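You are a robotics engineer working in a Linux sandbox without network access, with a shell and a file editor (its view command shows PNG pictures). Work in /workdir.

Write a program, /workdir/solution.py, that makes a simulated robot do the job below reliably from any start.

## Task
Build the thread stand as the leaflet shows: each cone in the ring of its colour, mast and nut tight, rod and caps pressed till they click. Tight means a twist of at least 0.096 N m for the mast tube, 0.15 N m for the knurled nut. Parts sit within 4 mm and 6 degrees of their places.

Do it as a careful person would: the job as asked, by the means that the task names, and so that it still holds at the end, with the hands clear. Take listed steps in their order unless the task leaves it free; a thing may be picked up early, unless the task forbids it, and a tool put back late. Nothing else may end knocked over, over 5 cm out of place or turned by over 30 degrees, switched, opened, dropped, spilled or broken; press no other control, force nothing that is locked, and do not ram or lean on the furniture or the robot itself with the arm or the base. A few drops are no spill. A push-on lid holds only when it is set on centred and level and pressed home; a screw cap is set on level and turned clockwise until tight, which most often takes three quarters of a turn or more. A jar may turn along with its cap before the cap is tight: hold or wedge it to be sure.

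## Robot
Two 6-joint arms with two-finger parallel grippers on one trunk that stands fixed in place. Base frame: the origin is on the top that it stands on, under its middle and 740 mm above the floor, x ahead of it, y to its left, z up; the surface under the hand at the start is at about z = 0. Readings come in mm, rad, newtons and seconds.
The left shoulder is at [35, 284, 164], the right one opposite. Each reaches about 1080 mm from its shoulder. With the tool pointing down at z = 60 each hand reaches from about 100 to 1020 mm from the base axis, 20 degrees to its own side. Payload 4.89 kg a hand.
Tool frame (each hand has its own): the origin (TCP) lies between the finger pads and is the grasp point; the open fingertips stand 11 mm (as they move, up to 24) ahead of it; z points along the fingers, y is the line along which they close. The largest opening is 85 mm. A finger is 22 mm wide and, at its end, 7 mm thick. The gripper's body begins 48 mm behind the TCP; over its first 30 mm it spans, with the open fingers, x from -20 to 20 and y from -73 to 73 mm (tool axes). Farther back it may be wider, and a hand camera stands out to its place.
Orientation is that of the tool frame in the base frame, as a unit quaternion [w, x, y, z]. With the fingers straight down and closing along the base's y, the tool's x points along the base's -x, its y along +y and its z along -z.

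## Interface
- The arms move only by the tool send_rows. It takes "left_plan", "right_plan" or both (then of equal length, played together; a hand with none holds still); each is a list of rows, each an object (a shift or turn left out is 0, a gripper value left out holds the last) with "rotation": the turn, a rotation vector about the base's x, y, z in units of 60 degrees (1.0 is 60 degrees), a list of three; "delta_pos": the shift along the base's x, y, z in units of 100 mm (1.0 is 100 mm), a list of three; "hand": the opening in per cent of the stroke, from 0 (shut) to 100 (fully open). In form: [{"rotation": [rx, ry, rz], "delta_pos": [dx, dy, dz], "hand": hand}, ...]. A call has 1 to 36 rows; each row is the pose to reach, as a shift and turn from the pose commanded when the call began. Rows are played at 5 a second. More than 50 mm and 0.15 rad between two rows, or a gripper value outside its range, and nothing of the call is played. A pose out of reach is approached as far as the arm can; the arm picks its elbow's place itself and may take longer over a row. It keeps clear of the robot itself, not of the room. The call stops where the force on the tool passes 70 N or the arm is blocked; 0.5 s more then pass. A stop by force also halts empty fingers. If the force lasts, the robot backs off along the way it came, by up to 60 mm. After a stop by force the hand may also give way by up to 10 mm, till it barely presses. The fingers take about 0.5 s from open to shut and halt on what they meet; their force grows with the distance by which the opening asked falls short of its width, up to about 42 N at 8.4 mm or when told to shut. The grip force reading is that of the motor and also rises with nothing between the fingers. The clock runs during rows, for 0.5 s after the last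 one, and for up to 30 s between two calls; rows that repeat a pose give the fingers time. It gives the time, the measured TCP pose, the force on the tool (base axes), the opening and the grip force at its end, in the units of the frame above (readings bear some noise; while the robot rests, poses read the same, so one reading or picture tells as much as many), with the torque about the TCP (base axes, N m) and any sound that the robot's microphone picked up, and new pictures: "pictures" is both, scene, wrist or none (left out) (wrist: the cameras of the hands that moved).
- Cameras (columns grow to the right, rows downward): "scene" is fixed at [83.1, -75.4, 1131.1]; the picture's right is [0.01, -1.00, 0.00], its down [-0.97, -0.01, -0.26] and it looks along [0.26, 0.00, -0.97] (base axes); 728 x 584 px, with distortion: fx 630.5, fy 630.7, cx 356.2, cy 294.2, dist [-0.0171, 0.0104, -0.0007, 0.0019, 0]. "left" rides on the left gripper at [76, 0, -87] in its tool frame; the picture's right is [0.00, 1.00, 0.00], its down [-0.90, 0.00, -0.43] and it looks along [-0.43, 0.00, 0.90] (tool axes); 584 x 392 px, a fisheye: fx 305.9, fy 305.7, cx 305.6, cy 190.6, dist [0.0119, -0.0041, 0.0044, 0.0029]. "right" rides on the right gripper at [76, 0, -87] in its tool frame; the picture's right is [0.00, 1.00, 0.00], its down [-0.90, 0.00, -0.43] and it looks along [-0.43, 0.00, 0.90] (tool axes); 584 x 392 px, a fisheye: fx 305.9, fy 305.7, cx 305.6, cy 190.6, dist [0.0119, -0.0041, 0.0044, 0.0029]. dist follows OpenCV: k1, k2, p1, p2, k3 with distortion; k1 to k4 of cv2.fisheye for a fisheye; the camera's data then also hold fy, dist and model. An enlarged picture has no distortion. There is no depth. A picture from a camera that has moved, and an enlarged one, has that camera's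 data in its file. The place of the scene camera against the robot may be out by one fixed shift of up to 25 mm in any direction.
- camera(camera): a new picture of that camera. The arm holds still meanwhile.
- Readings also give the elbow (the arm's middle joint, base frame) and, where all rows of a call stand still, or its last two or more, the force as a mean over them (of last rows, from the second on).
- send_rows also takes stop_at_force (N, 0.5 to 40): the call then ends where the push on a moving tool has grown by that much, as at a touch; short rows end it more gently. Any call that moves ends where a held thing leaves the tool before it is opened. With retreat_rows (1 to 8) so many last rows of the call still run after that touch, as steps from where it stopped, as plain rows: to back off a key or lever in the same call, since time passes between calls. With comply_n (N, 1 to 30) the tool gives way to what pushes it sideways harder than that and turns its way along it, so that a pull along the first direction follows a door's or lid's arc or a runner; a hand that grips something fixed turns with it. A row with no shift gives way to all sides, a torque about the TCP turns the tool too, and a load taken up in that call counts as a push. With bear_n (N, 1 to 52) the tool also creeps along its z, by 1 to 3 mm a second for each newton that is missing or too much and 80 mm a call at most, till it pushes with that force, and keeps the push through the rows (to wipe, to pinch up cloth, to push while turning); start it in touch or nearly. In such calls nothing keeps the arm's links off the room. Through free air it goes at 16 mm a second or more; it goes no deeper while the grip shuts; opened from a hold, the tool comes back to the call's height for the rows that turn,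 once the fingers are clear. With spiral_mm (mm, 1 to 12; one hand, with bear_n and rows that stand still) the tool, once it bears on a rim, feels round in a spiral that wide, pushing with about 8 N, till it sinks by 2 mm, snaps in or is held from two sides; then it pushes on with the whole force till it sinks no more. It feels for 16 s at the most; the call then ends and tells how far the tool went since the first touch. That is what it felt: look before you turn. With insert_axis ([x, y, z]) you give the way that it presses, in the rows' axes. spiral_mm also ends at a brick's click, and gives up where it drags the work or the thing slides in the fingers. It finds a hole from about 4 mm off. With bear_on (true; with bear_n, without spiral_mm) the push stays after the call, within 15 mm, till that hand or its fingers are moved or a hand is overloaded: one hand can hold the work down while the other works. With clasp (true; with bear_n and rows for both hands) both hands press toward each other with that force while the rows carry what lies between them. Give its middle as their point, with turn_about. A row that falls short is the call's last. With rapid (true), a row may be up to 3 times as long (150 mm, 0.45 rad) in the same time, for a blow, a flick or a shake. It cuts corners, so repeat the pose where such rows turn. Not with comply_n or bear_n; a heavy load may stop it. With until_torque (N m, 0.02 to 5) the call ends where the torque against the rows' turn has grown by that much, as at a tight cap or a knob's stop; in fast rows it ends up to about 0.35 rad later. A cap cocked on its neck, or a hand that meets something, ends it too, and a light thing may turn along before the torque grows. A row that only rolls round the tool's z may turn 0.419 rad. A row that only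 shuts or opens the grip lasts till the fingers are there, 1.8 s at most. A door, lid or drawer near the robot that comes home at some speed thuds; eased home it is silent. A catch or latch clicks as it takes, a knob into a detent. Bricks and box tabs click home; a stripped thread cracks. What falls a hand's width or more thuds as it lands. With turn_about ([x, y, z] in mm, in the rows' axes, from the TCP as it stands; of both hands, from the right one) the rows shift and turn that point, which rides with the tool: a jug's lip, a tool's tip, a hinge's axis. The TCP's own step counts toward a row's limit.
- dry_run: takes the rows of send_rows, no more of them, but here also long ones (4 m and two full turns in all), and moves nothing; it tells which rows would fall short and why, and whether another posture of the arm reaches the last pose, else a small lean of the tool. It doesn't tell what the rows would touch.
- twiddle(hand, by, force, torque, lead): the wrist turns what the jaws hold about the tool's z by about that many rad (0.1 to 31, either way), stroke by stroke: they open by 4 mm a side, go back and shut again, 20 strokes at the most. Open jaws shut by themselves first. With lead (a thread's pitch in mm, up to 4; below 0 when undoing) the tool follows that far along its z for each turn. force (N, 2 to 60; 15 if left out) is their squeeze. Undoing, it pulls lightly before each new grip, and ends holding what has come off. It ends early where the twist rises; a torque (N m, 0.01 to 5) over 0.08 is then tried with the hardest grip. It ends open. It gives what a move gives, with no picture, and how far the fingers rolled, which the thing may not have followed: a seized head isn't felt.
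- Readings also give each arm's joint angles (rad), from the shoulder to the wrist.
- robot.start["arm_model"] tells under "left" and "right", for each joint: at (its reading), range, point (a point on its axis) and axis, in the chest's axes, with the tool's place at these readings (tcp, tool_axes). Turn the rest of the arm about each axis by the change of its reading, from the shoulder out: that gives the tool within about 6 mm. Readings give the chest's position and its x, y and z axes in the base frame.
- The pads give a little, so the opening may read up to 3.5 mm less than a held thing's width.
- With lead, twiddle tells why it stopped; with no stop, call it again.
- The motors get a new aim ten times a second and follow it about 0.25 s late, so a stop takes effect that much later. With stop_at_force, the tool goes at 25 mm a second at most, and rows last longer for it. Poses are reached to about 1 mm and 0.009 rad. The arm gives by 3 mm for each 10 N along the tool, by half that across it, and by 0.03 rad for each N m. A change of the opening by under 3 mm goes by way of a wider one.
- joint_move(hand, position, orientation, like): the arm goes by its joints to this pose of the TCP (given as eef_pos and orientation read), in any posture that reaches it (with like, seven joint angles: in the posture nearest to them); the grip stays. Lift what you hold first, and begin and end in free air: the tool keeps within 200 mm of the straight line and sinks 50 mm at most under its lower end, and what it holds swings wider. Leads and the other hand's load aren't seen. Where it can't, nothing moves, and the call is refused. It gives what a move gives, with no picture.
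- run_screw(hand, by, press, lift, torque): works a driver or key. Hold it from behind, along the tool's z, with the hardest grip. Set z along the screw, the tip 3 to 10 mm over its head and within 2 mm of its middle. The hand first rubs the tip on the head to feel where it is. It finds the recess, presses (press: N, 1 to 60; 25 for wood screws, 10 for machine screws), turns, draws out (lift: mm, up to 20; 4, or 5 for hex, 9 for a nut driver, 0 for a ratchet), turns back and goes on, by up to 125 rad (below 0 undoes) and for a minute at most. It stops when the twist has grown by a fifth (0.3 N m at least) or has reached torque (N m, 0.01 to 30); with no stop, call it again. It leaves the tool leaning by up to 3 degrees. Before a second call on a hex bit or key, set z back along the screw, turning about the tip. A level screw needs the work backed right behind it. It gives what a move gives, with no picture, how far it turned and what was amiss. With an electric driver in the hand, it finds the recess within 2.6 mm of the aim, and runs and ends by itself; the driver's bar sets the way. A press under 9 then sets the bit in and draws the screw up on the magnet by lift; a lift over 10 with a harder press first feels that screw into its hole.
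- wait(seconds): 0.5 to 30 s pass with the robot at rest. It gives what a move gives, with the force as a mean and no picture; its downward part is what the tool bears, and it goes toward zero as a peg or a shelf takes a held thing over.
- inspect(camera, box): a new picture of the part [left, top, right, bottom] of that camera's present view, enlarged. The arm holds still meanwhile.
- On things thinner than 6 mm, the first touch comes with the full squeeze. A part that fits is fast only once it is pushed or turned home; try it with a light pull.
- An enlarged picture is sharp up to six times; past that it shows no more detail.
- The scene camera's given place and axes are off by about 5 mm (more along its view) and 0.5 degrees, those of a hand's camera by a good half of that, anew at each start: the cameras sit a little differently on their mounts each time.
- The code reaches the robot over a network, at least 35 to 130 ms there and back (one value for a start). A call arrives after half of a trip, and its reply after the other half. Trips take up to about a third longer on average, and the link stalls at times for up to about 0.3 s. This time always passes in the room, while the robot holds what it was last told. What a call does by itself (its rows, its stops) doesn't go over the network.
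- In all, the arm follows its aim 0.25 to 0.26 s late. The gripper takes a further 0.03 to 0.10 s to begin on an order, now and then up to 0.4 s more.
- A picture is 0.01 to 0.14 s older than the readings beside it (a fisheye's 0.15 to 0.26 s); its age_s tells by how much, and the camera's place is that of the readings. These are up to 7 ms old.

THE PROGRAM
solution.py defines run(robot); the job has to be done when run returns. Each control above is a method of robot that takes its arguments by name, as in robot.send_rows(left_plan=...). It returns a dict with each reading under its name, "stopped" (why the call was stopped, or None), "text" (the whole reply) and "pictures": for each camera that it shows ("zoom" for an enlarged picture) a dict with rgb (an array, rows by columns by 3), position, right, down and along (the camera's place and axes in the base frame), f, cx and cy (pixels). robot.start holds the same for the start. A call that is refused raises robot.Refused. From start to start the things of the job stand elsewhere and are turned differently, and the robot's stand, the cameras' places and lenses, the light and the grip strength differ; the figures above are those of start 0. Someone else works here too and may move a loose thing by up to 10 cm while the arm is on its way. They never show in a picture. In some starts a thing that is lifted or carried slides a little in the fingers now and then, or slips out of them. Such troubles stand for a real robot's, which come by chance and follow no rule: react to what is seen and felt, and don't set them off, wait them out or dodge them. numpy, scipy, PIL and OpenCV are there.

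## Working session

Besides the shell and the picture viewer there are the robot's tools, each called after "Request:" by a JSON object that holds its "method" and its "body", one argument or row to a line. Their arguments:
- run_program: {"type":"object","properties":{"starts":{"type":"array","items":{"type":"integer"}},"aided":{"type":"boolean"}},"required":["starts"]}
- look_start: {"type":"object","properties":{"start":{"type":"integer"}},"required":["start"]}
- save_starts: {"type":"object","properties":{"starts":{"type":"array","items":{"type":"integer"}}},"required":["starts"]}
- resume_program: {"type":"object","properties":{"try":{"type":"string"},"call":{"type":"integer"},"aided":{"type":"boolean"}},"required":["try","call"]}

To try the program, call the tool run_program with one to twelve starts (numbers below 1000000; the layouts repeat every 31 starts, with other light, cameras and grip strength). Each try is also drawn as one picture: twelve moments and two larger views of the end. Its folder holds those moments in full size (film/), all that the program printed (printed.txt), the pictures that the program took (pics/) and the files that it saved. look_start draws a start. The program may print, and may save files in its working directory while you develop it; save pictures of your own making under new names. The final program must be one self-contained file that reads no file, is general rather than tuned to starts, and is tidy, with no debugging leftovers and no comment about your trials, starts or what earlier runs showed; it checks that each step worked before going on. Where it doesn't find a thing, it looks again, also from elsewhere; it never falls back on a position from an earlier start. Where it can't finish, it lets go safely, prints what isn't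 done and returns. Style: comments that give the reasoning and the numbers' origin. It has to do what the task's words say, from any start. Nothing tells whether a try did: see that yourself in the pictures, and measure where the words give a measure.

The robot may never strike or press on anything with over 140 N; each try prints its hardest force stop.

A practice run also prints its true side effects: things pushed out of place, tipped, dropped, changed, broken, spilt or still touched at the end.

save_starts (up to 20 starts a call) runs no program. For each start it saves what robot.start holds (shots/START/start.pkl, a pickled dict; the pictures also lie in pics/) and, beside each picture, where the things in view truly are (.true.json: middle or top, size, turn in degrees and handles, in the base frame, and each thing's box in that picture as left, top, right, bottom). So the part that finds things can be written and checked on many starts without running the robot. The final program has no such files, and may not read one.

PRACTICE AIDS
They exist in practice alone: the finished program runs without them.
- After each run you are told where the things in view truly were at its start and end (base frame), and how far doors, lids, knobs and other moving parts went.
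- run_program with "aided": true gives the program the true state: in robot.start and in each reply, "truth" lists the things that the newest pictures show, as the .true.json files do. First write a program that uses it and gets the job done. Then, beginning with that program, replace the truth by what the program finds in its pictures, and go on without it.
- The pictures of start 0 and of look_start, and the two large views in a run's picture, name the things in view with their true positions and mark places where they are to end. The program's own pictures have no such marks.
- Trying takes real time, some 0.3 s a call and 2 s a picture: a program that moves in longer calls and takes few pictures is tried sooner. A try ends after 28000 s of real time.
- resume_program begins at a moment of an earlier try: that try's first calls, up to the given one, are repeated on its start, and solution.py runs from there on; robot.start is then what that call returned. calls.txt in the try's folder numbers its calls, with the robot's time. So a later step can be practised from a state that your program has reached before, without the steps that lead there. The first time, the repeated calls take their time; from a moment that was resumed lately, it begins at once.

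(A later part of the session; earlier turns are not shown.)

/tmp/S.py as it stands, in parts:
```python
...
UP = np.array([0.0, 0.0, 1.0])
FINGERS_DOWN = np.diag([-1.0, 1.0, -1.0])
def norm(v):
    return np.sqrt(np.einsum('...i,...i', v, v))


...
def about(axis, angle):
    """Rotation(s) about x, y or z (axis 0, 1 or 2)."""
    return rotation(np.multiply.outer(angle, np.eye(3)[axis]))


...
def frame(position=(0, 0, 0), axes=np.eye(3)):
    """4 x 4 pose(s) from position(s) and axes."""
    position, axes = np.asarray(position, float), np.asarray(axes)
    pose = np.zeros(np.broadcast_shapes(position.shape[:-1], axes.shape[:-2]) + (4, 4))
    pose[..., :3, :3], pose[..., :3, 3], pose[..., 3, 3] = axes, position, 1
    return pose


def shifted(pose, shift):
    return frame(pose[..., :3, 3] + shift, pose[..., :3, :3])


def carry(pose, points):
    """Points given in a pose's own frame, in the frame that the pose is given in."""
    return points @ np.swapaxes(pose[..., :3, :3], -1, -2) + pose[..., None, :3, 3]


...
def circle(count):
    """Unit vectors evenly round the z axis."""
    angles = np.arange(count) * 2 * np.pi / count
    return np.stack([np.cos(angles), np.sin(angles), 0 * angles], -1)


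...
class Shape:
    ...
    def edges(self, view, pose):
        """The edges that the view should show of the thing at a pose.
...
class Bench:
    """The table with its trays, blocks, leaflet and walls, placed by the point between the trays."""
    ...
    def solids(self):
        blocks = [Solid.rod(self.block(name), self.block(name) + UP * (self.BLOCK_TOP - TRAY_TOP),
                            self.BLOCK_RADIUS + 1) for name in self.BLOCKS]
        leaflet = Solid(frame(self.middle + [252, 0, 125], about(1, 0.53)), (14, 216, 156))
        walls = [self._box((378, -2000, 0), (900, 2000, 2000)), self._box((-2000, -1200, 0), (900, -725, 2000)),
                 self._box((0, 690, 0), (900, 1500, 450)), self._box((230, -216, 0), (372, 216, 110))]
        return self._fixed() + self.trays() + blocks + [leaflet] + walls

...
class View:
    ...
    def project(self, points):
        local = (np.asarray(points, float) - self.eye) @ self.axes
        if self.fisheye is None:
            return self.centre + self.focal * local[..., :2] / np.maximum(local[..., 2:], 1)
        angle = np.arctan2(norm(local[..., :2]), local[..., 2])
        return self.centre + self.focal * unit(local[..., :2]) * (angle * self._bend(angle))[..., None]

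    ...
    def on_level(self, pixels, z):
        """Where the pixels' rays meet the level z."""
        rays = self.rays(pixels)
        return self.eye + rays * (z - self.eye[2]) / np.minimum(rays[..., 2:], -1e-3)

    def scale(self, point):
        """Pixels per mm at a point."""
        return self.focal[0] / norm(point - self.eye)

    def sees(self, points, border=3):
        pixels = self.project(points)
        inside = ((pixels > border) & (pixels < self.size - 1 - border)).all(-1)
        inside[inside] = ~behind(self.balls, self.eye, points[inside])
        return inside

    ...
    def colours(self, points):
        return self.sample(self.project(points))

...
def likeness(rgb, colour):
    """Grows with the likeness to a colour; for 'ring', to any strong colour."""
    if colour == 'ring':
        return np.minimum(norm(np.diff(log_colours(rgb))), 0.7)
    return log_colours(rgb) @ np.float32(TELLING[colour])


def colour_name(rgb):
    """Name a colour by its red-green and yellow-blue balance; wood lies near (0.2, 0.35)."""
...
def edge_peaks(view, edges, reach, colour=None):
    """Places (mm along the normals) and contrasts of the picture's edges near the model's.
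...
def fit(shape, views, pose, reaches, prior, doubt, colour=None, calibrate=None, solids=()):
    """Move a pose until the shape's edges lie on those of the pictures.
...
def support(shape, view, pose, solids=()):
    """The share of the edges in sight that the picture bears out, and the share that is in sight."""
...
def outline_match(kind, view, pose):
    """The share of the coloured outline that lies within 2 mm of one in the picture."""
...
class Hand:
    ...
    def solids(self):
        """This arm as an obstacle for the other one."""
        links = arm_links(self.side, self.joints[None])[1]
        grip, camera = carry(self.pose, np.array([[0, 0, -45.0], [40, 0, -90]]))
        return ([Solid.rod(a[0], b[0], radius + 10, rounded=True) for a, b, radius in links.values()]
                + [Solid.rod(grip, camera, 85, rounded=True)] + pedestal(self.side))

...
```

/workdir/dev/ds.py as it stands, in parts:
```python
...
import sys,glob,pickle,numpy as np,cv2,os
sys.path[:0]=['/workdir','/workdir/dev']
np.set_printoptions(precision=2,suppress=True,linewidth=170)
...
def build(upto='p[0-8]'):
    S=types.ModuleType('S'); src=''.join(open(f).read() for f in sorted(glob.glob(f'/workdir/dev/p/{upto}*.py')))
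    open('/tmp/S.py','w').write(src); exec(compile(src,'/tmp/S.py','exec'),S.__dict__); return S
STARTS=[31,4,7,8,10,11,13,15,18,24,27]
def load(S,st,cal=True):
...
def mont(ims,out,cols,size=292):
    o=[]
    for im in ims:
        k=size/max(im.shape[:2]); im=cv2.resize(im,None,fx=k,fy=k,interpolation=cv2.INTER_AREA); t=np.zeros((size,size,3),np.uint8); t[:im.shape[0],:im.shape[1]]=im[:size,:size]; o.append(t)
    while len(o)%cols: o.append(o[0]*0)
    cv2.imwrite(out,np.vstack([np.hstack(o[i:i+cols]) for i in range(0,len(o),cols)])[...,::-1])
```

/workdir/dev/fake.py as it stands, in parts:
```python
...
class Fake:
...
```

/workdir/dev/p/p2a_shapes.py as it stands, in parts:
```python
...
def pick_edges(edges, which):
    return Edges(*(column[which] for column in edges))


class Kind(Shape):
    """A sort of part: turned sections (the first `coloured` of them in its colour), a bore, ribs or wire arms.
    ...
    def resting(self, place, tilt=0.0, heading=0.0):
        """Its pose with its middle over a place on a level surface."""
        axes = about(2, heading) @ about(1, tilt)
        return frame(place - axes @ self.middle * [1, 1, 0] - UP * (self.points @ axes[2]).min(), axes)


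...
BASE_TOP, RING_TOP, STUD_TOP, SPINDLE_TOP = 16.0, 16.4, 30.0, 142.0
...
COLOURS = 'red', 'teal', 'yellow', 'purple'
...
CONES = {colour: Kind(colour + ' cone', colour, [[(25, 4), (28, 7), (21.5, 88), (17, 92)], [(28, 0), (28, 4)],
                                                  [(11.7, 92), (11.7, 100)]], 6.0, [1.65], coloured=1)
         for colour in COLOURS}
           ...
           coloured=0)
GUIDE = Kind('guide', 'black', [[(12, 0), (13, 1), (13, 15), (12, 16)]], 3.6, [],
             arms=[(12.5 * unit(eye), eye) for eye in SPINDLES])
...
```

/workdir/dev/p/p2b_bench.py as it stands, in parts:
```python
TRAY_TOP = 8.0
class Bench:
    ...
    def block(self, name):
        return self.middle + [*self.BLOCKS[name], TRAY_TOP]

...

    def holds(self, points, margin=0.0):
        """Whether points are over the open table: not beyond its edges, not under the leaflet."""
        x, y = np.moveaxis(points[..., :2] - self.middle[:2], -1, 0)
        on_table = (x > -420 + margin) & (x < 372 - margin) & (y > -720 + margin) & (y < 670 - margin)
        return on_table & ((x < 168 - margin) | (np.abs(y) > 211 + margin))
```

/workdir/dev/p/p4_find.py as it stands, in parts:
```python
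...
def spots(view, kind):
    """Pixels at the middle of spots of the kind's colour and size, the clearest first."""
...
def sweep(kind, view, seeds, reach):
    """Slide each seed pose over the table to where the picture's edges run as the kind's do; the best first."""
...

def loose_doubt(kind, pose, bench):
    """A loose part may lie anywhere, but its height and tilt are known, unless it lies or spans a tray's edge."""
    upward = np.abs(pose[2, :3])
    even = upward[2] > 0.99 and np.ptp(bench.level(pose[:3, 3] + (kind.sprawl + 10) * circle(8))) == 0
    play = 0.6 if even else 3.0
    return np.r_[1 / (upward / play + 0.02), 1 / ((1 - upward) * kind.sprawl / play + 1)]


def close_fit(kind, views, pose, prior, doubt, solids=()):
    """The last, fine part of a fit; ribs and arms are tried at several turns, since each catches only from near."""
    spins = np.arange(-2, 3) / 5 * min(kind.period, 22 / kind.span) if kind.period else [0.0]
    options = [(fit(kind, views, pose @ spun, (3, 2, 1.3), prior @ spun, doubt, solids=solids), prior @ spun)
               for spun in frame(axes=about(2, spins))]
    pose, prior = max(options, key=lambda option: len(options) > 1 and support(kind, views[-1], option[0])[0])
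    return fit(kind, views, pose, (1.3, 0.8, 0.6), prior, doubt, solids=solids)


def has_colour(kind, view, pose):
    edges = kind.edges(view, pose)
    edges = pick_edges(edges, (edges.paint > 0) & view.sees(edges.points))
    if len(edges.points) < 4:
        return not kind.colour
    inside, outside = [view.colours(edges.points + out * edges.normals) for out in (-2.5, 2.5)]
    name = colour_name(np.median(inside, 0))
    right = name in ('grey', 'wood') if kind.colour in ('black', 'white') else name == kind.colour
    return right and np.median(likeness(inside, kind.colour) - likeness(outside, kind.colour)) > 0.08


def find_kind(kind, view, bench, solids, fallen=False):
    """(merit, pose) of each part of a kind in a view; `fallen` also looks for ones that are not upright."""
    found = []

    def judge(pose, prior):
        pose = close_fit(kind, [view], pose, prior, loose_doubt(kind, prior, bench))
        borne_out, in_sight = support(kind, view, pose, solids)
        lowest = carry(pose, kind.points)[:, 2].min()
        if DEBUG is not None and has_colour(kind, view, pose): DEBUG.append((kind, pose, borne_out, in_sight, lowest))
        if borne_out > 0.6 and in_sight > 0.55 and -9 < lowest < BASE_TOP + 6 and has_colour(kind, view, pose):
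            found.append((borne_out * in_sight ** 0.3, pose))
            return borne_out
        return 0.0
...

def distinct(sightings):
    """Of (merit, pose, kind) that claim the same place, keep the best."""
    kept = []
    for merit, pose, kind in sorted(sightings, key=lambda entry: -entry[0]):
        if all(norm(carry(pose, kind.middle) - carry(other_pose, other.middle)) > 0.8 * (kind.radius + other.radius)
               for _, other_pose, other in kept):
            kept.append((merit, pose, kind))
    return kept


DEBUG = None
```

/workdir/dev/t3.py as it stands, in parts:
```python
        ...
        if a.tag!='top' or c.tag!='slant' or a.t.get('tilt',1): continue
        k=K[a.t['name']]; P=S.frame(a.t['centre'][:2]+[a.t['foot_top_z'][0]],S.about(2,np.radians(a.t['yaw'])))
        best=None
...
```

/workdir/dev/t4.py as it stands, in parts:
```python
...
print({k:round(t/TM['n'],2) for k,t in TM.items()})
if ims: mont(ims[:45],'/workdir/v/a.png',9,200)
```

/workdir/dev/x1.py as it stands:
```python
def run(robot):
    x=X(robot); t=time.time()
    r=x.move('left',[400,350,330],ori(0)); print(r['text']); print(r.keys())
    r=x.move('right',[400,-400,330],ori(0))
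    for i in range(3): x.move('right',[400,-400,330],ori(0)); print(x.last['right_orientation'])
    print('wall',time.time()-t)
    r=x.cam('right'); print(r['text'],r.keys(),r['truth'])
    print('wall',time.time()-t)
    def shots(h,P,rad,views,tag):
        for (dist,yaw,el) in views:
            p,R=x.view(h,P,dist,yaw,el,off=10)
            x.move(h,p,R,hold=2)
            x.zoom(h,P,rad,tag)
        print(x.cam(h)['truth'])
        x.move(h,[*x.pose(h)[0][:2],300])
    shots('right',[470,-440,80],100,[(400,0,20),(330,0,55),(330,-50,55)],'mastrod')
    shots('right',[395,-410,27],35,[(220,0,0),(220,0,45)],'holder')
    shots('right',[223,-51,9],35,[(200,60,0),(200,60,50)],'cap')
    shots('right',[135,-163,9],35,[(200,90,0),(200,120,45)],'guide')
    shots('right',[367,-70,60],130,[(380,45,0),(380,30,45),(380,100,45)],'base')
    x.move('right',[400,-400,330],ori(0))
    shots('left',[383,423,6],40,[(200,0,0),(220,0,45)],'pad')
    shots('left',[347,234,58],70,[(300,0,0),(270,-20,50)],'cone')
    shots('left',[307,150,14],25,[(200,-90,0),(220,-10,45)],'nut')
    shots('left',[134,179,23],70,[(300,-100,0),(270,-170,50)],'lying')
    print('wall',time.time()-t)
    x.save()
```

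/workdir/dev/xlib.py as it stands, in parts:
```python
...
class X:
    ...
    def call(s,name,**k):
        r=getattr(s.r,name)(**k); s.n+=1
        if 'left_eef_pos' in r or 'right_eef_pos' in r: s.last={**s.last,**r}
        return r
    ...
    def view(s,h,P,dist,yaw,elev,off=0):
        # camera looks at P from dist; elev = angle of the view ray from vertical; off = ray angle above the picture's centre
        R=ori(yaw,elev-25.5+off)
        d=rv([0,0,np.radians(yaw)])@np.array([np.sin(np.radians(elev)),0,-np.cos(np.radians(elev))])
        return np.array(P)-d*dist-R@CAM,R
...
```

```bash
cd /workdir && cat > dev/t5.py <<'EOF'
import sys,time,collections; sys.path.insert(0,'/workdir/dev')
from ds import *
from fake import Fake
S=build()
ims=[]
def crop(v,k,P,n=450):
    e=k.edges(v,P); px=v.project(e.points); lo=px.min(0)-15; w=(px.max(0)-lo).max()+15; z=n/w
    im=cv2.warpAffine(v.rgb,np.array([[z,0,-lo[0]*z],[0,z,-lo[1]*z]]),(n,n),flags=cv2.INTER_CUBIC)
    return im
for st in (8,10,11,13):
    V,T,b=load(S,st); t=[t for t in T if 'guide' in t['name']][0]
    P=S.frame(t['centre'][:2]+[t['foot_top_z'][0]],S.about(2,np.radians(t['yaw'])))
    v=max([v for v in V if v.tag=='survey'],key=lambda v:S.support(S.GUIDE,v,P)[1]); ims.append(crop(v,S.GUIDE,P)); print(S.support(S.GUIDE,v,P),len(S.spots(v,S.GUIDE)),S.norm(S.spots(v,S.GUIDE)-v.project(np.array(t['centre']))).min())
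ims+=[cv2.imread(f'shots/{s}/pics/000_scene.png')[...,::-1] for s in (15,22,26,30)]
mont(ims,'/workdir/v/a.png',4,450)
X=np.array([[*Fake(S,s).st['left_eef_pos'],*Fake(S,s).st['right_eef_pos'],*Fake(S,s).st['left_orientation'],*Fake(S,s).st['right_orientation']] for s in range(31)]); print(X.min(0),X.max(0)); print(X[[4,21,24],:6])
EOF
python3 dev/t5.py
```

```text
(np.float64(0.8937280247311062), np.float64(1.0)) 64 2.483654158820315
(np.float64(0.4739666260680962), np.float64(1.0)) 30 3.9114619819890963
(np.float64(0.8657622852690013), np.float64(1.0)) 70 3.6705211126653987
(np.float64(0.6717504840723227), np.float64(1.0)) 51 2.190286446335788
[ 352.3  -64.3  247.1  147.  -772.4  244.1    0.    -0.     1.     0.    -0.    -0.     1.    -0. ] [653.3 564.5 345.3 651.5  40.2 371.4   0.    0.    1.    0.    0.    0.    1.    0. ]
[[ 474.6   10.8  275.5  271.7 -758.1  303.9]
 [ 558.6   52.   332.1  248.5 -767.6  283.1]
 [ 559.2   44.9  341.9  147.  -627.2  271.8]]
```

View /workdir/v/a.png

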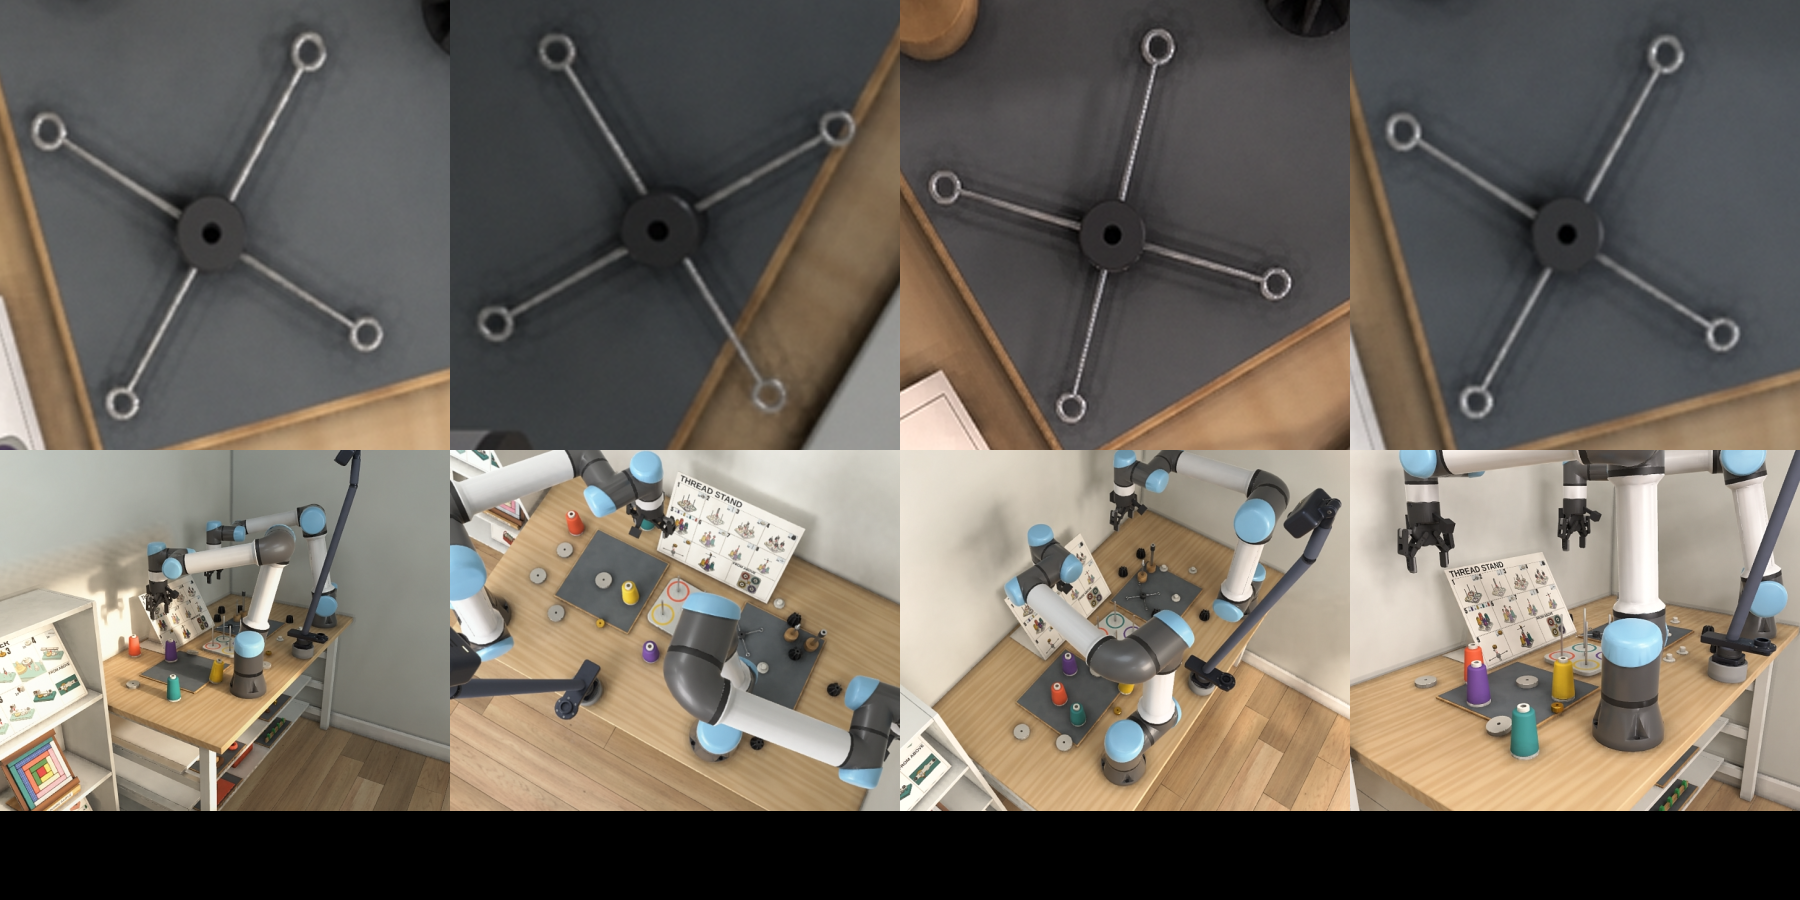

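```bash
cd /workdir
python3 - <<'EOF'
p='dev/p/p4_find.py'; s=open(p).read()
a=s.index('def loose_doubt'); b=s.index('def distinct')
s=s[:a]+'''def loose_doubt(kind, pose, bench):
    """A loose part may lie anywhere, but its height and tilt are known, unless it lies or spans an edge."""
    upward = np.abs(pose[2, :3])
    play = 0.6 if upward[2] > 0.99 and bench.even(pose[:3, 3], kind.sprawl + 10) else 3.0
    return np.r_[1 / (upward / play + 0.02), 1 / ((1 - upward) * kind.sprawl / play + 1)]


def close_fit(kind, views, pose, prior, doubt, solids=()):
    """The last, fine part of a fit. Ribs and wires, 2 mm thick, catch only from near: they get several starts."""
    reaches = (1.3, 1.3) if kind.wires else (3, 2, 1.3)
    spins = np.arange(-2, 3) * 3.3 / kind.sprawl * (0.5 if kind.wires else 1) if kind.period else [0.0]
    options = [(fit(kind, views, pose @ spun, reaches, prior @ spun, doubt, solids=solids), prior @ spun)
               for spun in frame(axes=about(2, spins))]
    pose, prior = max(options, key=lambda option: len(options) > 1 and support(kind, views[-1], option[0])[0])
    return fit(kind, views, pose, (1.3, 0.8, 0.6), prior, doubt, solids=solids)


def has_colour(kind, view, pose):
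    edges = kind.edges(view, pose)
    edges = pick_edges(edges, (edges.paint > 0) & view.sees(edges.points))
    if len(edges.points) < 4:
        return not kind.colour
    inside, outside = [view.colours(edges.points + out * edges.normals) for out in (-2.5, 2.5)]
    name = colour_name(np.median(inside, 0))
    right = name in ('grey', 'wood') if kind.colour in ('black', 'white') else name == kind.colour
    return right and np.median(likeness(inside, kind.colour) - likeness(outside, kind.colour)) > 0.08


def find_kind(kind, view, bench, solids, fallen=False):
    """(merit, pose) of each part of a kind in a view; `fallen` also looks for ones that are not upright."""
    found = []

    def judge(pose, prior):
        pose = close_fit(kind, [view], pose, prior, loose_doubt(kind, prior, bench))
        borne_out, in_sight = support(kind, view, pose, solids)
        lowest = carry(pose, kind.points)[:, 2].min()
        if DEBUG is not None and has_colour(kind, view, pose): DEBUG.append((kind, pose, borne_out, in_sight, lowest))
        if borne_out > 0.6 and in_sight > 0.55 and -9 < lowest < BASE_TOP + 18 and has_colour(kind, view, pose):
            found.append((borne_out * in_sight ** 0.3, pose))
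        return borne_out

    def settle_on(pixel, tilts, headings):
        """Judge the two resting poses that, drawn to a spot's outline, match it best."""
        options = []
        for tilt, heading in itertools.product(tilts, headings):
            spot = carry(kind.resting(0 * UP, tilt, heading), kind.spot)[0]
            level = bench.level(view.on_level(pixel, spot[2]))
            prior = kind.resting(view.on_level(pixel, level + spot[2]) - spot, tilt, heading)
            pose = fit(kind, [view], prior, kind.span * np.array([0.5, 0.3, 0.15, 0.1]), prior,
                       loose_doubt(kind, prior, bench), kind.colour)
            options.append((outline_match(kind, view, pose), pose, prior))
        options.sort(key=lambda option: -option[0])
        return max([judge(pose, prior) for match, pose, prior in options[:2] if match > 0.5], default=0.0)

    def sweep_twice(seeds, reach, turns):
        for rough in sweep(kind, view, seeds, reach)[:4]:
            middle = carry(rough, kind.middle)[0]
            for pose in sweep(kind, view, frame(middle, about(2, turns)) @ shifted(rough, -middle), 12)[:1]:
                if judge(pose, pose) > 0.85:
                    return

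    if not kind.colour:  # bare metal mirrors its surroundings and is known by its edges alone
        if kind is not GUIDE and view.sees(bench.block(kind.name)[None] + UP * kind.height)[0]:
            sweep_twice([kind.resting(bench.block(kind.name))], 110 if fallen else 25, [0.0])
        if kind is GUIDE or (fallen and not found):
            centre = view.on_level(view.size / 2, TRAY_TOP / 2)
            sweep_twice([kind.resting(centre, sum(kind.fallen), heading)
                         for heading in np.arange(0, kind.period or 2 * np.pi, 0.06)],
                        min(280, int(0.55 * view.size[0] / view.scale(centre))), np.linspace(-0.06, 0.06, 9))
        return sorted(found, key=lambda entry: -entry[0])[:1]
    headings = np.arange(10) * np.pi / 5
    for pixel in spots(view, kind):
        place = view.on_level(pixel, kind.spot[2] / 2)
        names = map(colour_name, view.colours(place + 0.6 * kind.radius * circle(8)))
        if not (bench.holds(place, -20) and view.sees(place[None])[0]) or (
                kind.colour in COLOURS and kind.colour not in names):
            continue
        best = settle_on(pixel, [0.0], [0.0])
        if 0.4 < best < 0.85:  # it may lean on an edge
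            best = max(best, settle_on(pixel, [0.3], headings))
        if best < 0.75 and (fallen or kind in CONES.values()):
            settle_on(pixel, kind.fallen, headings)
    return found


'''+s[b:]
open(p,'w').write(s)
p='dev/p/p2a_shapes.py'; s=open(p).read()
s=s.replace("GUIDE = Kind('guide', 'black', [[(12, 0), (13, 1), (13, 15), (12, 16)]], 3.6, [],","GUIDE = Kind('guide', None, [[(12, 0), (13, 1), (13, 15), (12, 16)]], 3.6, [], coloured=0,")
open(p,'w').write(s)
p='dev/p/p2b_bench.py'; s=open(p).read()
s=s.replace('''    def holds(self''','''    def even(self, place, radius):
        return np.ptp(self.level(place + radius * circle(16))) == 0

    def holds(self''')
open(p,'w').write(s)
EOF
export OMP_NUM_THREADS=1 OPENBLAS_NUM_THREADS=1; (time python3 dev/t4.py top 31 7 15 10 > /tmp/top.txt 2>&1 &) ; time python3 dev/t4.py survey; sleep 20; cat /tmp/top.txt
```

```text
0 FALSE 31 1 survey pad 0.84 [381. 425.   2.] 16.0
31 missed [] [] nuts 3 1
1 FALSE 4 4 survey pad 0.77 [584. 202.   2.] 13.0
4 missed [(' cone', [183.0, 291.0, 50.0], 0)] [] nuts 2 1
2 FALSE 7 1 survey pad 0.79 [348. 235.  12.] 13.0
3 FALSE 7 4 survey pad 0.8 [348. 234.  13.] 14.0
7 missed [('t pad', [32.0, 284.0, 6.0], 0)] [] nuts 2 1
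4 FALSE 8 1 survey pad 0.68 [344. 510.   3.] 13.0
5 FALSE 8 1 survey pad 0.67 [428. 230.  14.] 16.0
6 FALSE 8 2 survey pad 0.8 [343. 509.   3.] 13.0
7 FALSE 8 2 survey pad 0.8 [221. 546.   4.] 15.0
8 FALSE 8 2 survey pad 0.7 [202. 219.   7.] 12.0
9 FALSE 8 3 survey pad 0.67 [424. 229.  12.] 12.0
8 missed [('t pad', [343.0, 509.0, 6.0], 0), ('t pad', [221.0, 547.0, 6.0], 0), ('t pad', [433.0, 228.0, 14.0], 0), (' cone', [549.0, 406.0, 54.0], 12), ('t pad', [203.0, 222.0, 6.0], 0), (' cone', [217.0, 402.0, 54.0], 11), (' cone', [341.0, 235.0, 58.0], 0)] ['rod'] nuts 2 1
10 FALSE 10 1 survey pad 0.86 [379. 128.  13.] 16.0
11 FALSE 10 4 survey pad 0.8 [385. 128.  15.] 13.0
12 FALSE 10 26 survey pad 0.81 [ 266. -106.    4.] 13.0
10 missed [(' base', [411.0, -185.0, 71.0], 0)] [] nuts 2 1
13 FALSE 11 1 survey pad 0.68 [313. 445.  10.] 14.0
11 missed [] [] nuts 2 2
14 FALSE 13 1 survey pad 0.82 [371. 337.  12.] 13.0
15 FALSE 13 4 survey pad 0.79 [600. 342.   3.] 13.0
16 FALSE 13 4 survey pad 0.79 [372. 338.  11.] 12.0
17 FALSE 13 24 survey holder 0.67 [ 345. -343.   11.] 17.0
13 missed [] [] nuts 1 1
18 FALSE 15 1 survey pad 0.82 [475. 642.   5.] 17.0
19 FALSE 15 3 survey pad 0.84 [ 93. 201.   2.] 13.0
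20 FALSE 15 4 survey pad 0.87 [434. 274.   7.] -14.0
21 FALSE 15 27 survey pad 0.75 [431. 275.  17.] 12.0
15 missed [('t pad', [476.0, 642.0, 6.0], 0)] [] nuts 2 1
22 FALSE 18 1 survey pad 0.79 [368. 378.   9.] 13.0
23 FALSE 18 4 survey pad 0.79 [313. 233.  12.] 14.0
24 FALSE 18 4 survey pad 0.69 [369. 377.  10.] 15.0
18 missed [('t pad', [318.0, 237.0, 14.0], 0), (' cone', [426.0, 248.0, 58.0], 0), ('t pad', [377.0, 379.0, 14.0], 0), (' cone', [206.0, 409.0, 52.0], 3)] [] nuts 2 1
25 FALSE 24 2 survey pad 0.68 [ 79. 137.   5.] 14.0
26 FALSE 24 26 survey pad 0.77 [177.  -5.   1.] 13.0
24 missed [] [] nuts 2 1
27 FALSE 27 2 survey pad 0.82 [285. 114.  14.] 13.0
28 FALSE 27 3 survey pad 0.8 [140. 178.   2.] 13.0
29 FALSE 27 3 survey pad 0.79 [284. 112.  12.] 13.0
27 missed [] [] nuts 2 2
('cap', 'err') 48 [1.5  1.35 1.43 1.4 ] [4.95 3.49 4.66 5.28]
('cap', 'false') 108 [0.23 0.32 0.49 0.66 0.87 0.93 0.94]
('cap', 'true') 66 [0.67 0.77 0.82 0.88 0.91 0.93 0.94]
('cone', 'err') 81 [1.07 1.15 1.71 0.45] [3.61 4.4  7.01 1.44]
('cone', 'false') 3 [0.45 0.46 0.47 0.49 0.5  0.51 0.52]
('cone', 'true') 127 [0.55 0.77 0.83 0.86 0.89 0.91 0.93]
('guide', 'err') 28 [1.32 1.49 2.47 0.41] [3.52 3.32 4.77 1.83]
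('guide', 'false') 228 [0.17 0.22 0.24 0.29 0.34 0.42 0.51]
('guide', 'true') 28 [0.86 0.87 0.89 0.9  0.92 0.95 0.96]
('holder', 'err') 87 [1.05 1.33 1.41 0.85] [3.07 5.13 5.07 7.59]
('holder', 'false') 50 [0.31 0.37 0.42 0.45 0.51 0.55 0.69]
('holder', 'true') 133 [0.46 0.55 0.82 0.88 0.91 0.94 0.95]
('mast', 'err') 11 [3.2  5.39 0.06 0.45] [7.   9.5  0.1  1.71]
('mast', 'true') 11 [0.76 0.77 0.86 0.92 0.94 0.96 0.98]
('pad', 'err') 63 [1.45 1.77 2.58 4.24] [ 5.52  7.32  8.79 11.97]
('pad', 'false') 116 [0.29 0.36 0.41 0.45 0.49 0.53 0.71]
('pad', 'true') 214 [0.52 0.66 0.75 0.79 0.82 0.92 0.94]
('rod', 'err') 15 [3.37 4.74 0.02 0.28] [ 6.42 10.05  0.03  1.53]
('rod', 'false') 2 [0.44 0.44 0.47 0.5  0.53 0.55 0.56]
('rod', 'true') 20 [0.33 0.33 0.7  0.82 0.88 0.94 0.98]
{'mast': 0.01, 'rod': 0.01, 'guide': 1.06, 'pad': 0.19, 'cap': 0.13, 'holder': 0.43, 'nut': 0.04, 'red cone': 0.04, 'teal cone': 0.06, 'yellow cone': 0.04, 'purple cone': 0.07, 'n': 1.0}
31 missed [] [] nuts 2 1
7 missed [] [] nuts 1 1
15 missed [] [] nuts 0 0
10 missed [(' base', [411.0, -185.0, 71.0], 0)] [] nuts 1 1
('cap', 'err') 22 [1.59 0.83 0.79 1.65] [5.39 1.44 3.1  5.37]
('cap', 'false') 29 [0.13 0.26 0.52 0.62 0.81 0.94 0.98]
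('cap', 'true') 32 [0.73 0.73 0.84 0.9  0.96 0.99 0.99]
('cone', 'err') 19 [1.19 0.86 0.75 1.64] [2.85 2.65 2.89 6.85]
('cone', 'false') 3 [0.26 0.27 0.32 0.38 0.39 0.4  0.4 ]
('cone', 'true') 27 [0.59 0.68 0.79 0.89 0.9  0.94 0.94]
('guide', 'err') 6 [1.49 1.32 2.35 0.2 ] [2.31 2.89 3.88 0.64]
('guide', 'false') 241 [0.07 0.17 0.22 0.28 0.34 0.44 0.54]
('guide', 'true') 18 [0.79 0.79 0.8  0.82 0.85 0.87 0.91]
('holder', 'err') 37 [1.45 1.06 0.92 1.25] [3.35 2.79 3.48 7.15]
('holder', 'false') 18 [0.23 0.31 0.36 0.42 0.46 0.52 0.56]
('holder', 'true') 56 [0.52 0.58 0.88 0.92 0.93 0.97 0.98]
('mast', 'err') 5 [4.41 2.82 0.17 0.63] [ 6.9  10.66  0.48  2.38]
('mast', 'false') 4 [0.45 0.45 0.46 0.48 0.5  0.53 0.54]
('mast', 'true') 6 [0.47 0.57 0.85 0.91 0.96 0.97 0.97]
('pad', 'err') 29 [1.2  0.89 0.63 2.6 ] [ 3.26  2.65  2.09 10.66]
('pad', 'false') 12 [0.22 0.22 0.32 0.36 0.48 0.5  0.51]
('pad', 'true') 37 [0.69 0.8  0.85 0.87 0.9  0.93 0.94]
('rod', 'err') 7 [3.6  2.53 0.05 0.81] [ 5.92 10.04  0.15  2.69]
('rod', 'false') 1 [0.19 0.19 0.19 0.19 0.19 0.19 0.19]
('rod', 'true') 7 [0.84 0.86 0.92 0.94 0.98 0.99 1.  ]
{'mast': 0.01, 'rod': 0.01, 'guide': 0.88, 'pad': 0.04, 'cap': 0.05, 'holder': 0.21, 'nut': 0.01, 'red cone': 0.01, 'teal cone': 0.01, 'yellow cone': 0.02, 'purple cone': 0.01, 'n': 1.0}
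real	1m28.939s
user	1m26.737s
sys	0m0.465s

real	3m8.435s
user	3m4.920s
sys	0m0.497s
```

```bash
cd /workdir && cat > dev/t5.py <<'EOF'
import sys,time,collections; sys.path.insert(0,'/workdir/dev')
from ds import *
S=build()
ims=[]
def crop(v,k,P,n=400):
    e=k.edges(v,P); px=v.project(e.points); lo=px.min(0)-10; w=(px.max(0)-lo).max()+10; z=n/w
    im=cv2.warpAffine(v.rgb,np.array([[z,0,-lo[0]*z],[0,z,-lo[1]*z]]),(n,n),flags=cv2.INTER_CUBIC)
    for p in (px-lo)*z: cv2.circle(im,tuple(np.rint(p*8).astype(int)),9,(0,255,0),-1,cv2.LINE_AA,3)
    return im
for st,iv in ((31,1),(8,2),(15,1),(27,2)):
    V,T,b=load(S,st); v=V[iv]; bench=S.Bench(b[:2])
    r=S.find_kind(S.PAD,v,bench,bench.solids()); print([(round(m,2),P[:3,3].round().tolist(),round(np.degrees(np.arccos(P[2,2])))) for m,P in r])
    m,P=min([x for x in r if x[1][2,2]>.995],key=lambda x:x[0]); ims.append(crop(v,S.PAD,P))
for st in STARTS:
    V,T,b=load(S,st); bench=S.Bench(b[:2])
    for v in V:
        if v.tag in('top','slant') and v.hand=='left' and len(ims)<12:
            for m,P in S.find_kind(S.NUT,v,bench,bench.solids())[:1]: print(st,round(m,2),P[:3,3],P[2,2]); ims.append(crop(v,S.NUT,P))
mont(ims,'/workdir/v/a.png',4,400)
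EOF
python3 dev/t5.py
```

```text
[(np.float64(0.91), [509.0, 398.0, 1.0], 1), (np.float64(0.78), [383.0, 424.0, -0.0], 1), (np.float64(0.84), [381.0, 425.0, 2.0], 16), (np.float64(0.65), [385.0, 422.0, 9.0], 5)]
[(np.float64(0.68), [201.0, 216.0, 0.0], 16), (np.float64(0.66), [202.0, 218.0, 7.0], 22), (np.float64(0.7), [202.0, 219.0, 7.0], 21), (np.float64(0.76), [343.0, 510.0, 0.0], 1), (np.float64(0.78), [342.0, 510.0, 3.0], 13), (np.float64(0.8), [343.0, 509.0, 3.0], 13), (np.float64(0.78), [221.0, 547.0, 0.0], 0), (np.float64(0.78), [221.0, 546.0, 4.0], 16), (np.float64(0.8), [221.0, 546.0, 4.0], 15)]
[(np.float64(0.81), [476.0, 643.0, -0.0], 1), (np.float64(0.8), [475.0, 641.0, 7.0], 7), (np.float64(0.82), [475.0, 642.0, 5.0], 17)]
[(np.float64(0.79), [285.0, 112.0, 8.0], 1), (np.float64(0.82), [285.0, 114.0, 14.0], 14), (np.float64(0.82), [285.0, 114.0, 14.0], 13), (np.float64(0.8), [140.0, 179.0, 0.0], 1), (np.float64(0.78), [138.0, 179.0, 2.0], 14), (np.float64(0.77), [141.0, 180.0, 4.0], 14), (np.float64(0.88), [229.0, 327.0, -0.0], 1)]
31 0.72 [301.64 148.45   8.05] 0.9790039659474882
31 0.73 [303.99 149.42   7.95] 0.9898438615595696
31 0.74 [299.17 154.54   8.01] 0.9815383748217268
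4 0.7 [240.21  93.07   6.57] 0.9924224210863934
4 0.82 [232.98  92.77   6.05] 0.9583467830749194
7 0.73 [209.01 123.5    8.09] 0.9617099196755721
7 0.81 [207.25 120.6    4.89] 0.9964142985513995
8 0.67 [407.77 305.33   7.58] 0.9939492452239113
```

View /workdir/v/a.png

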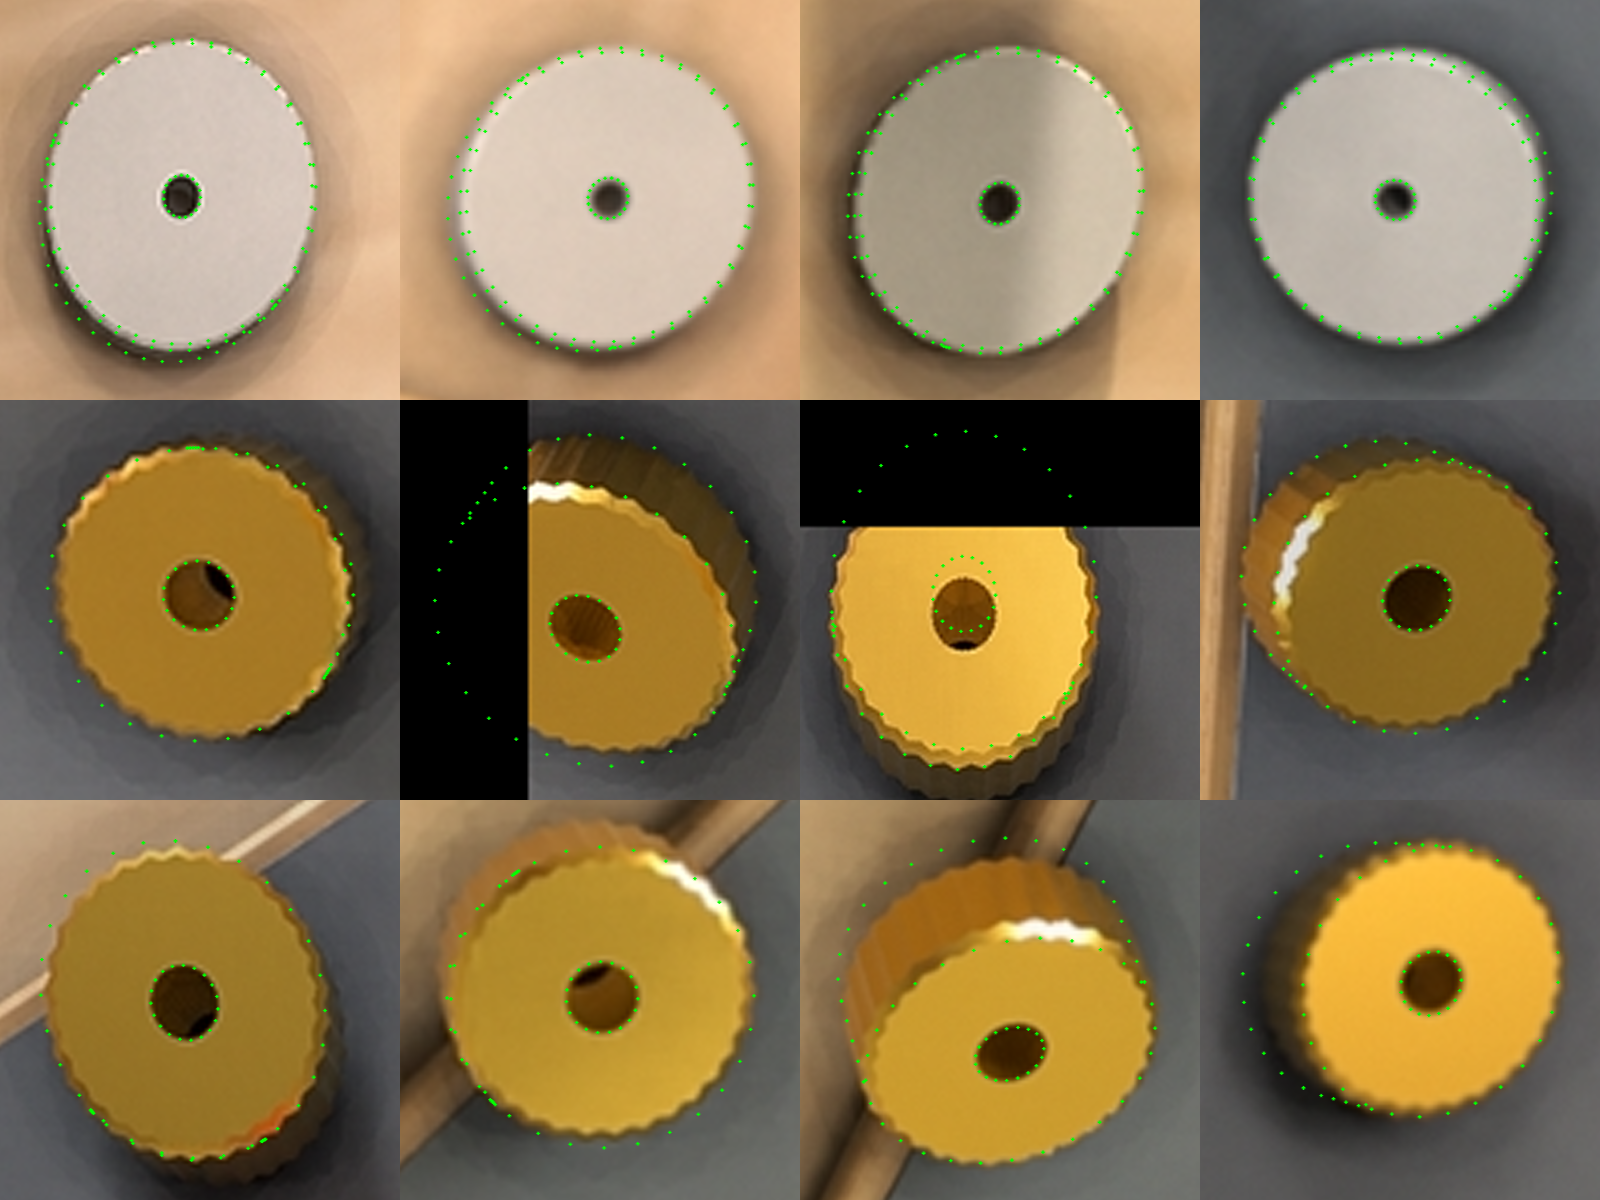

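```bash
cd /workdir && export OMP_NUM_THREADS=1 OPENBLAS_NUM_THREADS=1; sed -i "s/^NUT = .*/NUT = Kind('nut', 'yellow', [[(12.4, 0), (13.3, 1), (13.3, 15), (12.4, 16)]], 3.3, [1.57])/" dev/p/p2a_shapes.py; cat > dev/t5.py <<'EOF'
import sys,time,collections; sys.path.insert(0,'/workdir/dev')
from ds import *
S=build(); R=collections.defaultdict(list); k=S.NUT
for st in STARTS:
    V,T,b=load(S,st); bench=S.Bench(b[:2]); F=[]
    for v in V:
        if v.hand=='left' and v.tag in('top','slant','cal'):
            F+=[(m,P,v) for m,P in sorted(S.find_kind(S.NUT,v,bench,bench.solids()),key=lambda x:-x[0])[:1]]
    if len(F)<2: continue
    F.sort(key=lambda x:-x[0]); P=F[0][1]; vs=[v for m,Q,v in F if S.norm((Q-P)[:3,3])<10]
    Q=S.fit(k,vs,P,(3,2,1.3,.8,.6),P,[5,5,5,.2,.2,1]); print(st,np.round([f[0] for f in F],2),Q[:3,3],np.degrees(np.arccos(Q[2,2])).round(1),np.round([S.support(k,v,Q)[0] for v in vs],2))
    for v in vs:
        e=k.edges(v,Q); e=S.pick_edges(e,v.sees(e.points)); pl,co=S.edge_peaks(v,e,1.5); i=(co**2/(co**2+.01)/(1+4*pl**2)**2).argmax(1); d=pl[np.arange(len(i)),i]; co=co[np.arange(len(i)),i]
        for l,dd,o,cc in zip((e.points-Q[:3,3])@Q[:3,:3],d,e.outer,co): R[int(round(l[2])),round(float(S.norm(l[:2]))),bool(o)].append((dd,cc))
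for key in sorted(R):
    x=np.array(R[key])
    if len(x)>20: print(key,len(x),np.percentile(x[:,0],(25,50,75)),np.median(x[:,1]).round(2))
EOF
python3 dev/t5.py; cat dev/xlib.py | head -80; ls runs/008_start0/pics | head -50
```

```text
31 [0.87 0.86 0.81] [301.52 150.87  17.22] 15.6 [0.87 0.67]
4 [0.92 0.9 ] [237.    94.24  12.57] 6.2 [0.83 0.37]
7 [0.8  0.79] [208.84 121.1    6.93] 7.4 [0.68 0.77]
8 [0.77 0.73] [409.79 306.95   8.16] 6.1 [0.76 0.8 ]
11 [0.83 0.78] [495.41 120.48   0.54] 5.6 [0.83 0.65]
18 [0.93 0.83] [138.15  58.1   12.53] 4.2 [0.95]
(1, 13, True) 133 [-0.26  0.02  0.3 ] 0.2
(15, 13, False) 129 [-0.26  0.01  0.22] 0.27
(15, 13, True) 147 [-0.32 -0.05  0.23] 0.32
(16, 3, False) 205 [-0.27 -0.11  0.01] 0.56
(16, 12, False) 275 [-0.41 -0.01  0.36] 0.26
import numpy as np, time, json, pickle
from scipy.spatial.transform import Rotation as Rot
def Rq(q): return Rot.from_quat([q[1],q[2],q[3],q[0]]).as_matrix()
def rv(v): return Rot.from_rotvec(v).as_matrix()
def logR(R): return Rot.from_matrix(R).as_rotvec()
DOWN=np.diag([-1.,1,-1])
def ori(yaw=0,tilt=0):
    # yaw deg about z; tilt deg: positive swings the fingers forward (away from camera side)
    return rv([0,0,np.radians(yaw)])@rv([0,-np.radians(tilt),0])@DOWN
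CAM=np.array([76.,0,-87])
class X:
    def __init__(s,robot):
        s.r=robot; s.last=robot.start; s.log=[]; s.n=0
    def pose(s,h): return np.array(s.last[h+'_eef_pos']),Rq(s.last[h+'_orientation'])
    def call(s,name,**k):
        r=getattr(s.r,name)(**k); s.n+=1
        if 'left_eef_pos' in r or 'right_eef_pos' in r: s.last={**s.last,**r}
        return r
    def brief(s,h,r,tag=''):
        keys=set(r.keys())
        extra=[l for l in r['text'].split('\n') if l.split(':')[0] not in keys or l.startswith('sound')]
        print(s.n,tag,'t',r.get('time'),r.get(h+'_eef_pos'),'F',r.get(h+'_ft_force'),'M',r.get(h+'_moment'),'w',r.get(h+'_grip_width'),'gf',r.get(h+'_grip_force'),'stop',str(r['stopped'])[:150],extra,{k:v for k,v in r.items() if not k.startswith(('left','right','chest')) and k not in ('text','time','stopped','truth','pictures')})
    def move(s,h,p=None,R=None,g=None,step=45,ang=0.14,hold=0,tag='',quiet=False,**kw):
        p0,R0=s.pose(h)
        dp=np.zeros(3) if p is None else np.array(p,float)-p0
        w=np.zeros(3) if R is None else logR(R@R0.T)
        return s.rel(h,dp,w,g,step,ang,hold,tag,quiet,**kw)
    def rel(s,h,dp=(0,0,0),w=(0,0,0),g=None,step=45,ang=0.14,hold=0,tag='',quiet=False,**kw):
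        dp=np.array(dp,float);w=np.array(w,float)
        n=int(max(1,np.ceil(np.linalg.norm(dp)/step),np.ceil(np.linalg.norm(w)/ang)))
        done=0
        while done<n:
            m=min(36-hold,n-done)
            rows=[{'delta_pos':list(dp*(i+1)/n/100),'rotation':list(w*(i+1)/n/(np.pi/3))} for i in range(m)]
            rows+= [dict(rows[-1]) for _ in range(hold)]
            if g is not None:
                for r in rows: r['hand']=float(np.clip(g/85*100,0,100))
            r=s.call('send_rows',**{h+'_plan':rows},**kw); done+=m
            if r['stopped']: break
        if not quiet or r['stopped']: s.brief(h,r,tag)
        return r
    def fine(s,h,p,R=None,n=2,**k):
        r=s.move(h,p,R,**k)
        for i in range(n):
            if np.linalg.norm(s.pose(h)[0]-p)<0.2: break
            r=s.move(h,p,R,quiet=True)
        return r
    def cam(s,h):
        r=s.call('camera',camera=h); s.log.append((s.n,h,'cam',s.last[h+'_eef_pos'] if h!='scene' else None,s.last[h+'_orientation'] if h!='scene' else None,r.get('truth'))); return r
    def px(s,h,P):
        if h=='scene':
            c=s.scene; Rc=np.array([c['right'],c['down'],c['along']]); v=Rc@(np.array(P)-c['position']); return np.array([c['cx'],c['cy']])+c['f']*v[:2]/v[2],v[2],c['f']
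        p,R=s.pose(h); v=R.T@(np.array(P)-p)-CAM
        v=np.array([[0,1,0],[-.9023,0,-.4311],[-.4311,0,.9023]])@v
        r=np.hypot(v[0],v[1]); th=np.arctan2(r,v[2])
        return np.array([305.6,190.6])+305.8*th*(1+.0119*th*th)*v[:2]/max(r,1e-9),np.linalg.norm(v),305.8
    def zoom(s,h,P,rad,tag=''):
        c,d,f=s.px(h,P); k=rad/d*f
        W,H=(728,584) if h=='scene' else (584,392)
        box=[int(max(0,c[0]-k)),int(max(0,c[1]-k)),int(min(W,c[0]+k)),int(min(H,c[1]+k))]
        r=s.call('inspect',camera=h,box=box); print(s.n,'zoom',tag,box,r['text'][:12])
        s.log.append((s.n,h,tag,s.last.get(h+'_eef_pos'),s.last.get(h+'_orientation'),r.get('truth'))); return r
    def view(s,h,P,dist,yaw,elev,off=0):
        # camera looks at P from dist; elev = angle of the view ray from vertical; off = ray angle above the picture's centre
        R=ori(yaw,elev-25.5+off)
        d=rv([0,0,np.radians(yaw)])@np.array([np.sin(np.radians(elev)),0,-np.cos(np.radians(elev))])
        return np.array(P)-d*dist-R@CAM,R
    def save(s): pickle.dump(s.log,open('log.pkl','wb'))
    def servo(s,h,p,R=None,tol=0.25,tag=''):
        p=np.array(p,float)
        r=s.move(h,p,R,hold=2,quiet=True); es=[]
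        for i in range(6):
            q,Rn=s.pose(h); e=p-q; es.append(e.round(1).tolist())
            if np.hypot(*e[:2])<tol and abs(e[2])<0.6 and i: break
            e=e*(0.8 if i else 0)
            rows=[{'delta_pos':list((e+[0,0,3])/100)}]+[{'delta_pos':list(e/100)}]*2
            r=s.call('send_rows',**{h+'_plan':rows})
        s.brief(h,r,tag+' servo '+str(es))
    def grip(s,h,g,tag='grip'): return s.rel(h,g=g,hold=2,tag=tag)
    def pick(s,h,xy,z,R,w,zup=300):
262_zoom.json
262_zoom.png
268_zoom.json
268_zoom.png
271_right.json
271_right.png
288_zoom.json
288_zoom.png
298_zoom.json
298_zoom.png
302_zoom.json
302_zoom.png
306_zoom.json
306_zoom.png
310_zoom.json
310_zoom.png
314_zoom.json
314_zoom.png
318_zoom.json
318_zoom.png
322_zoom.json
322_zoom.png
324_zoom.json
324_zoom.png
327_left.json
327_left.png
```

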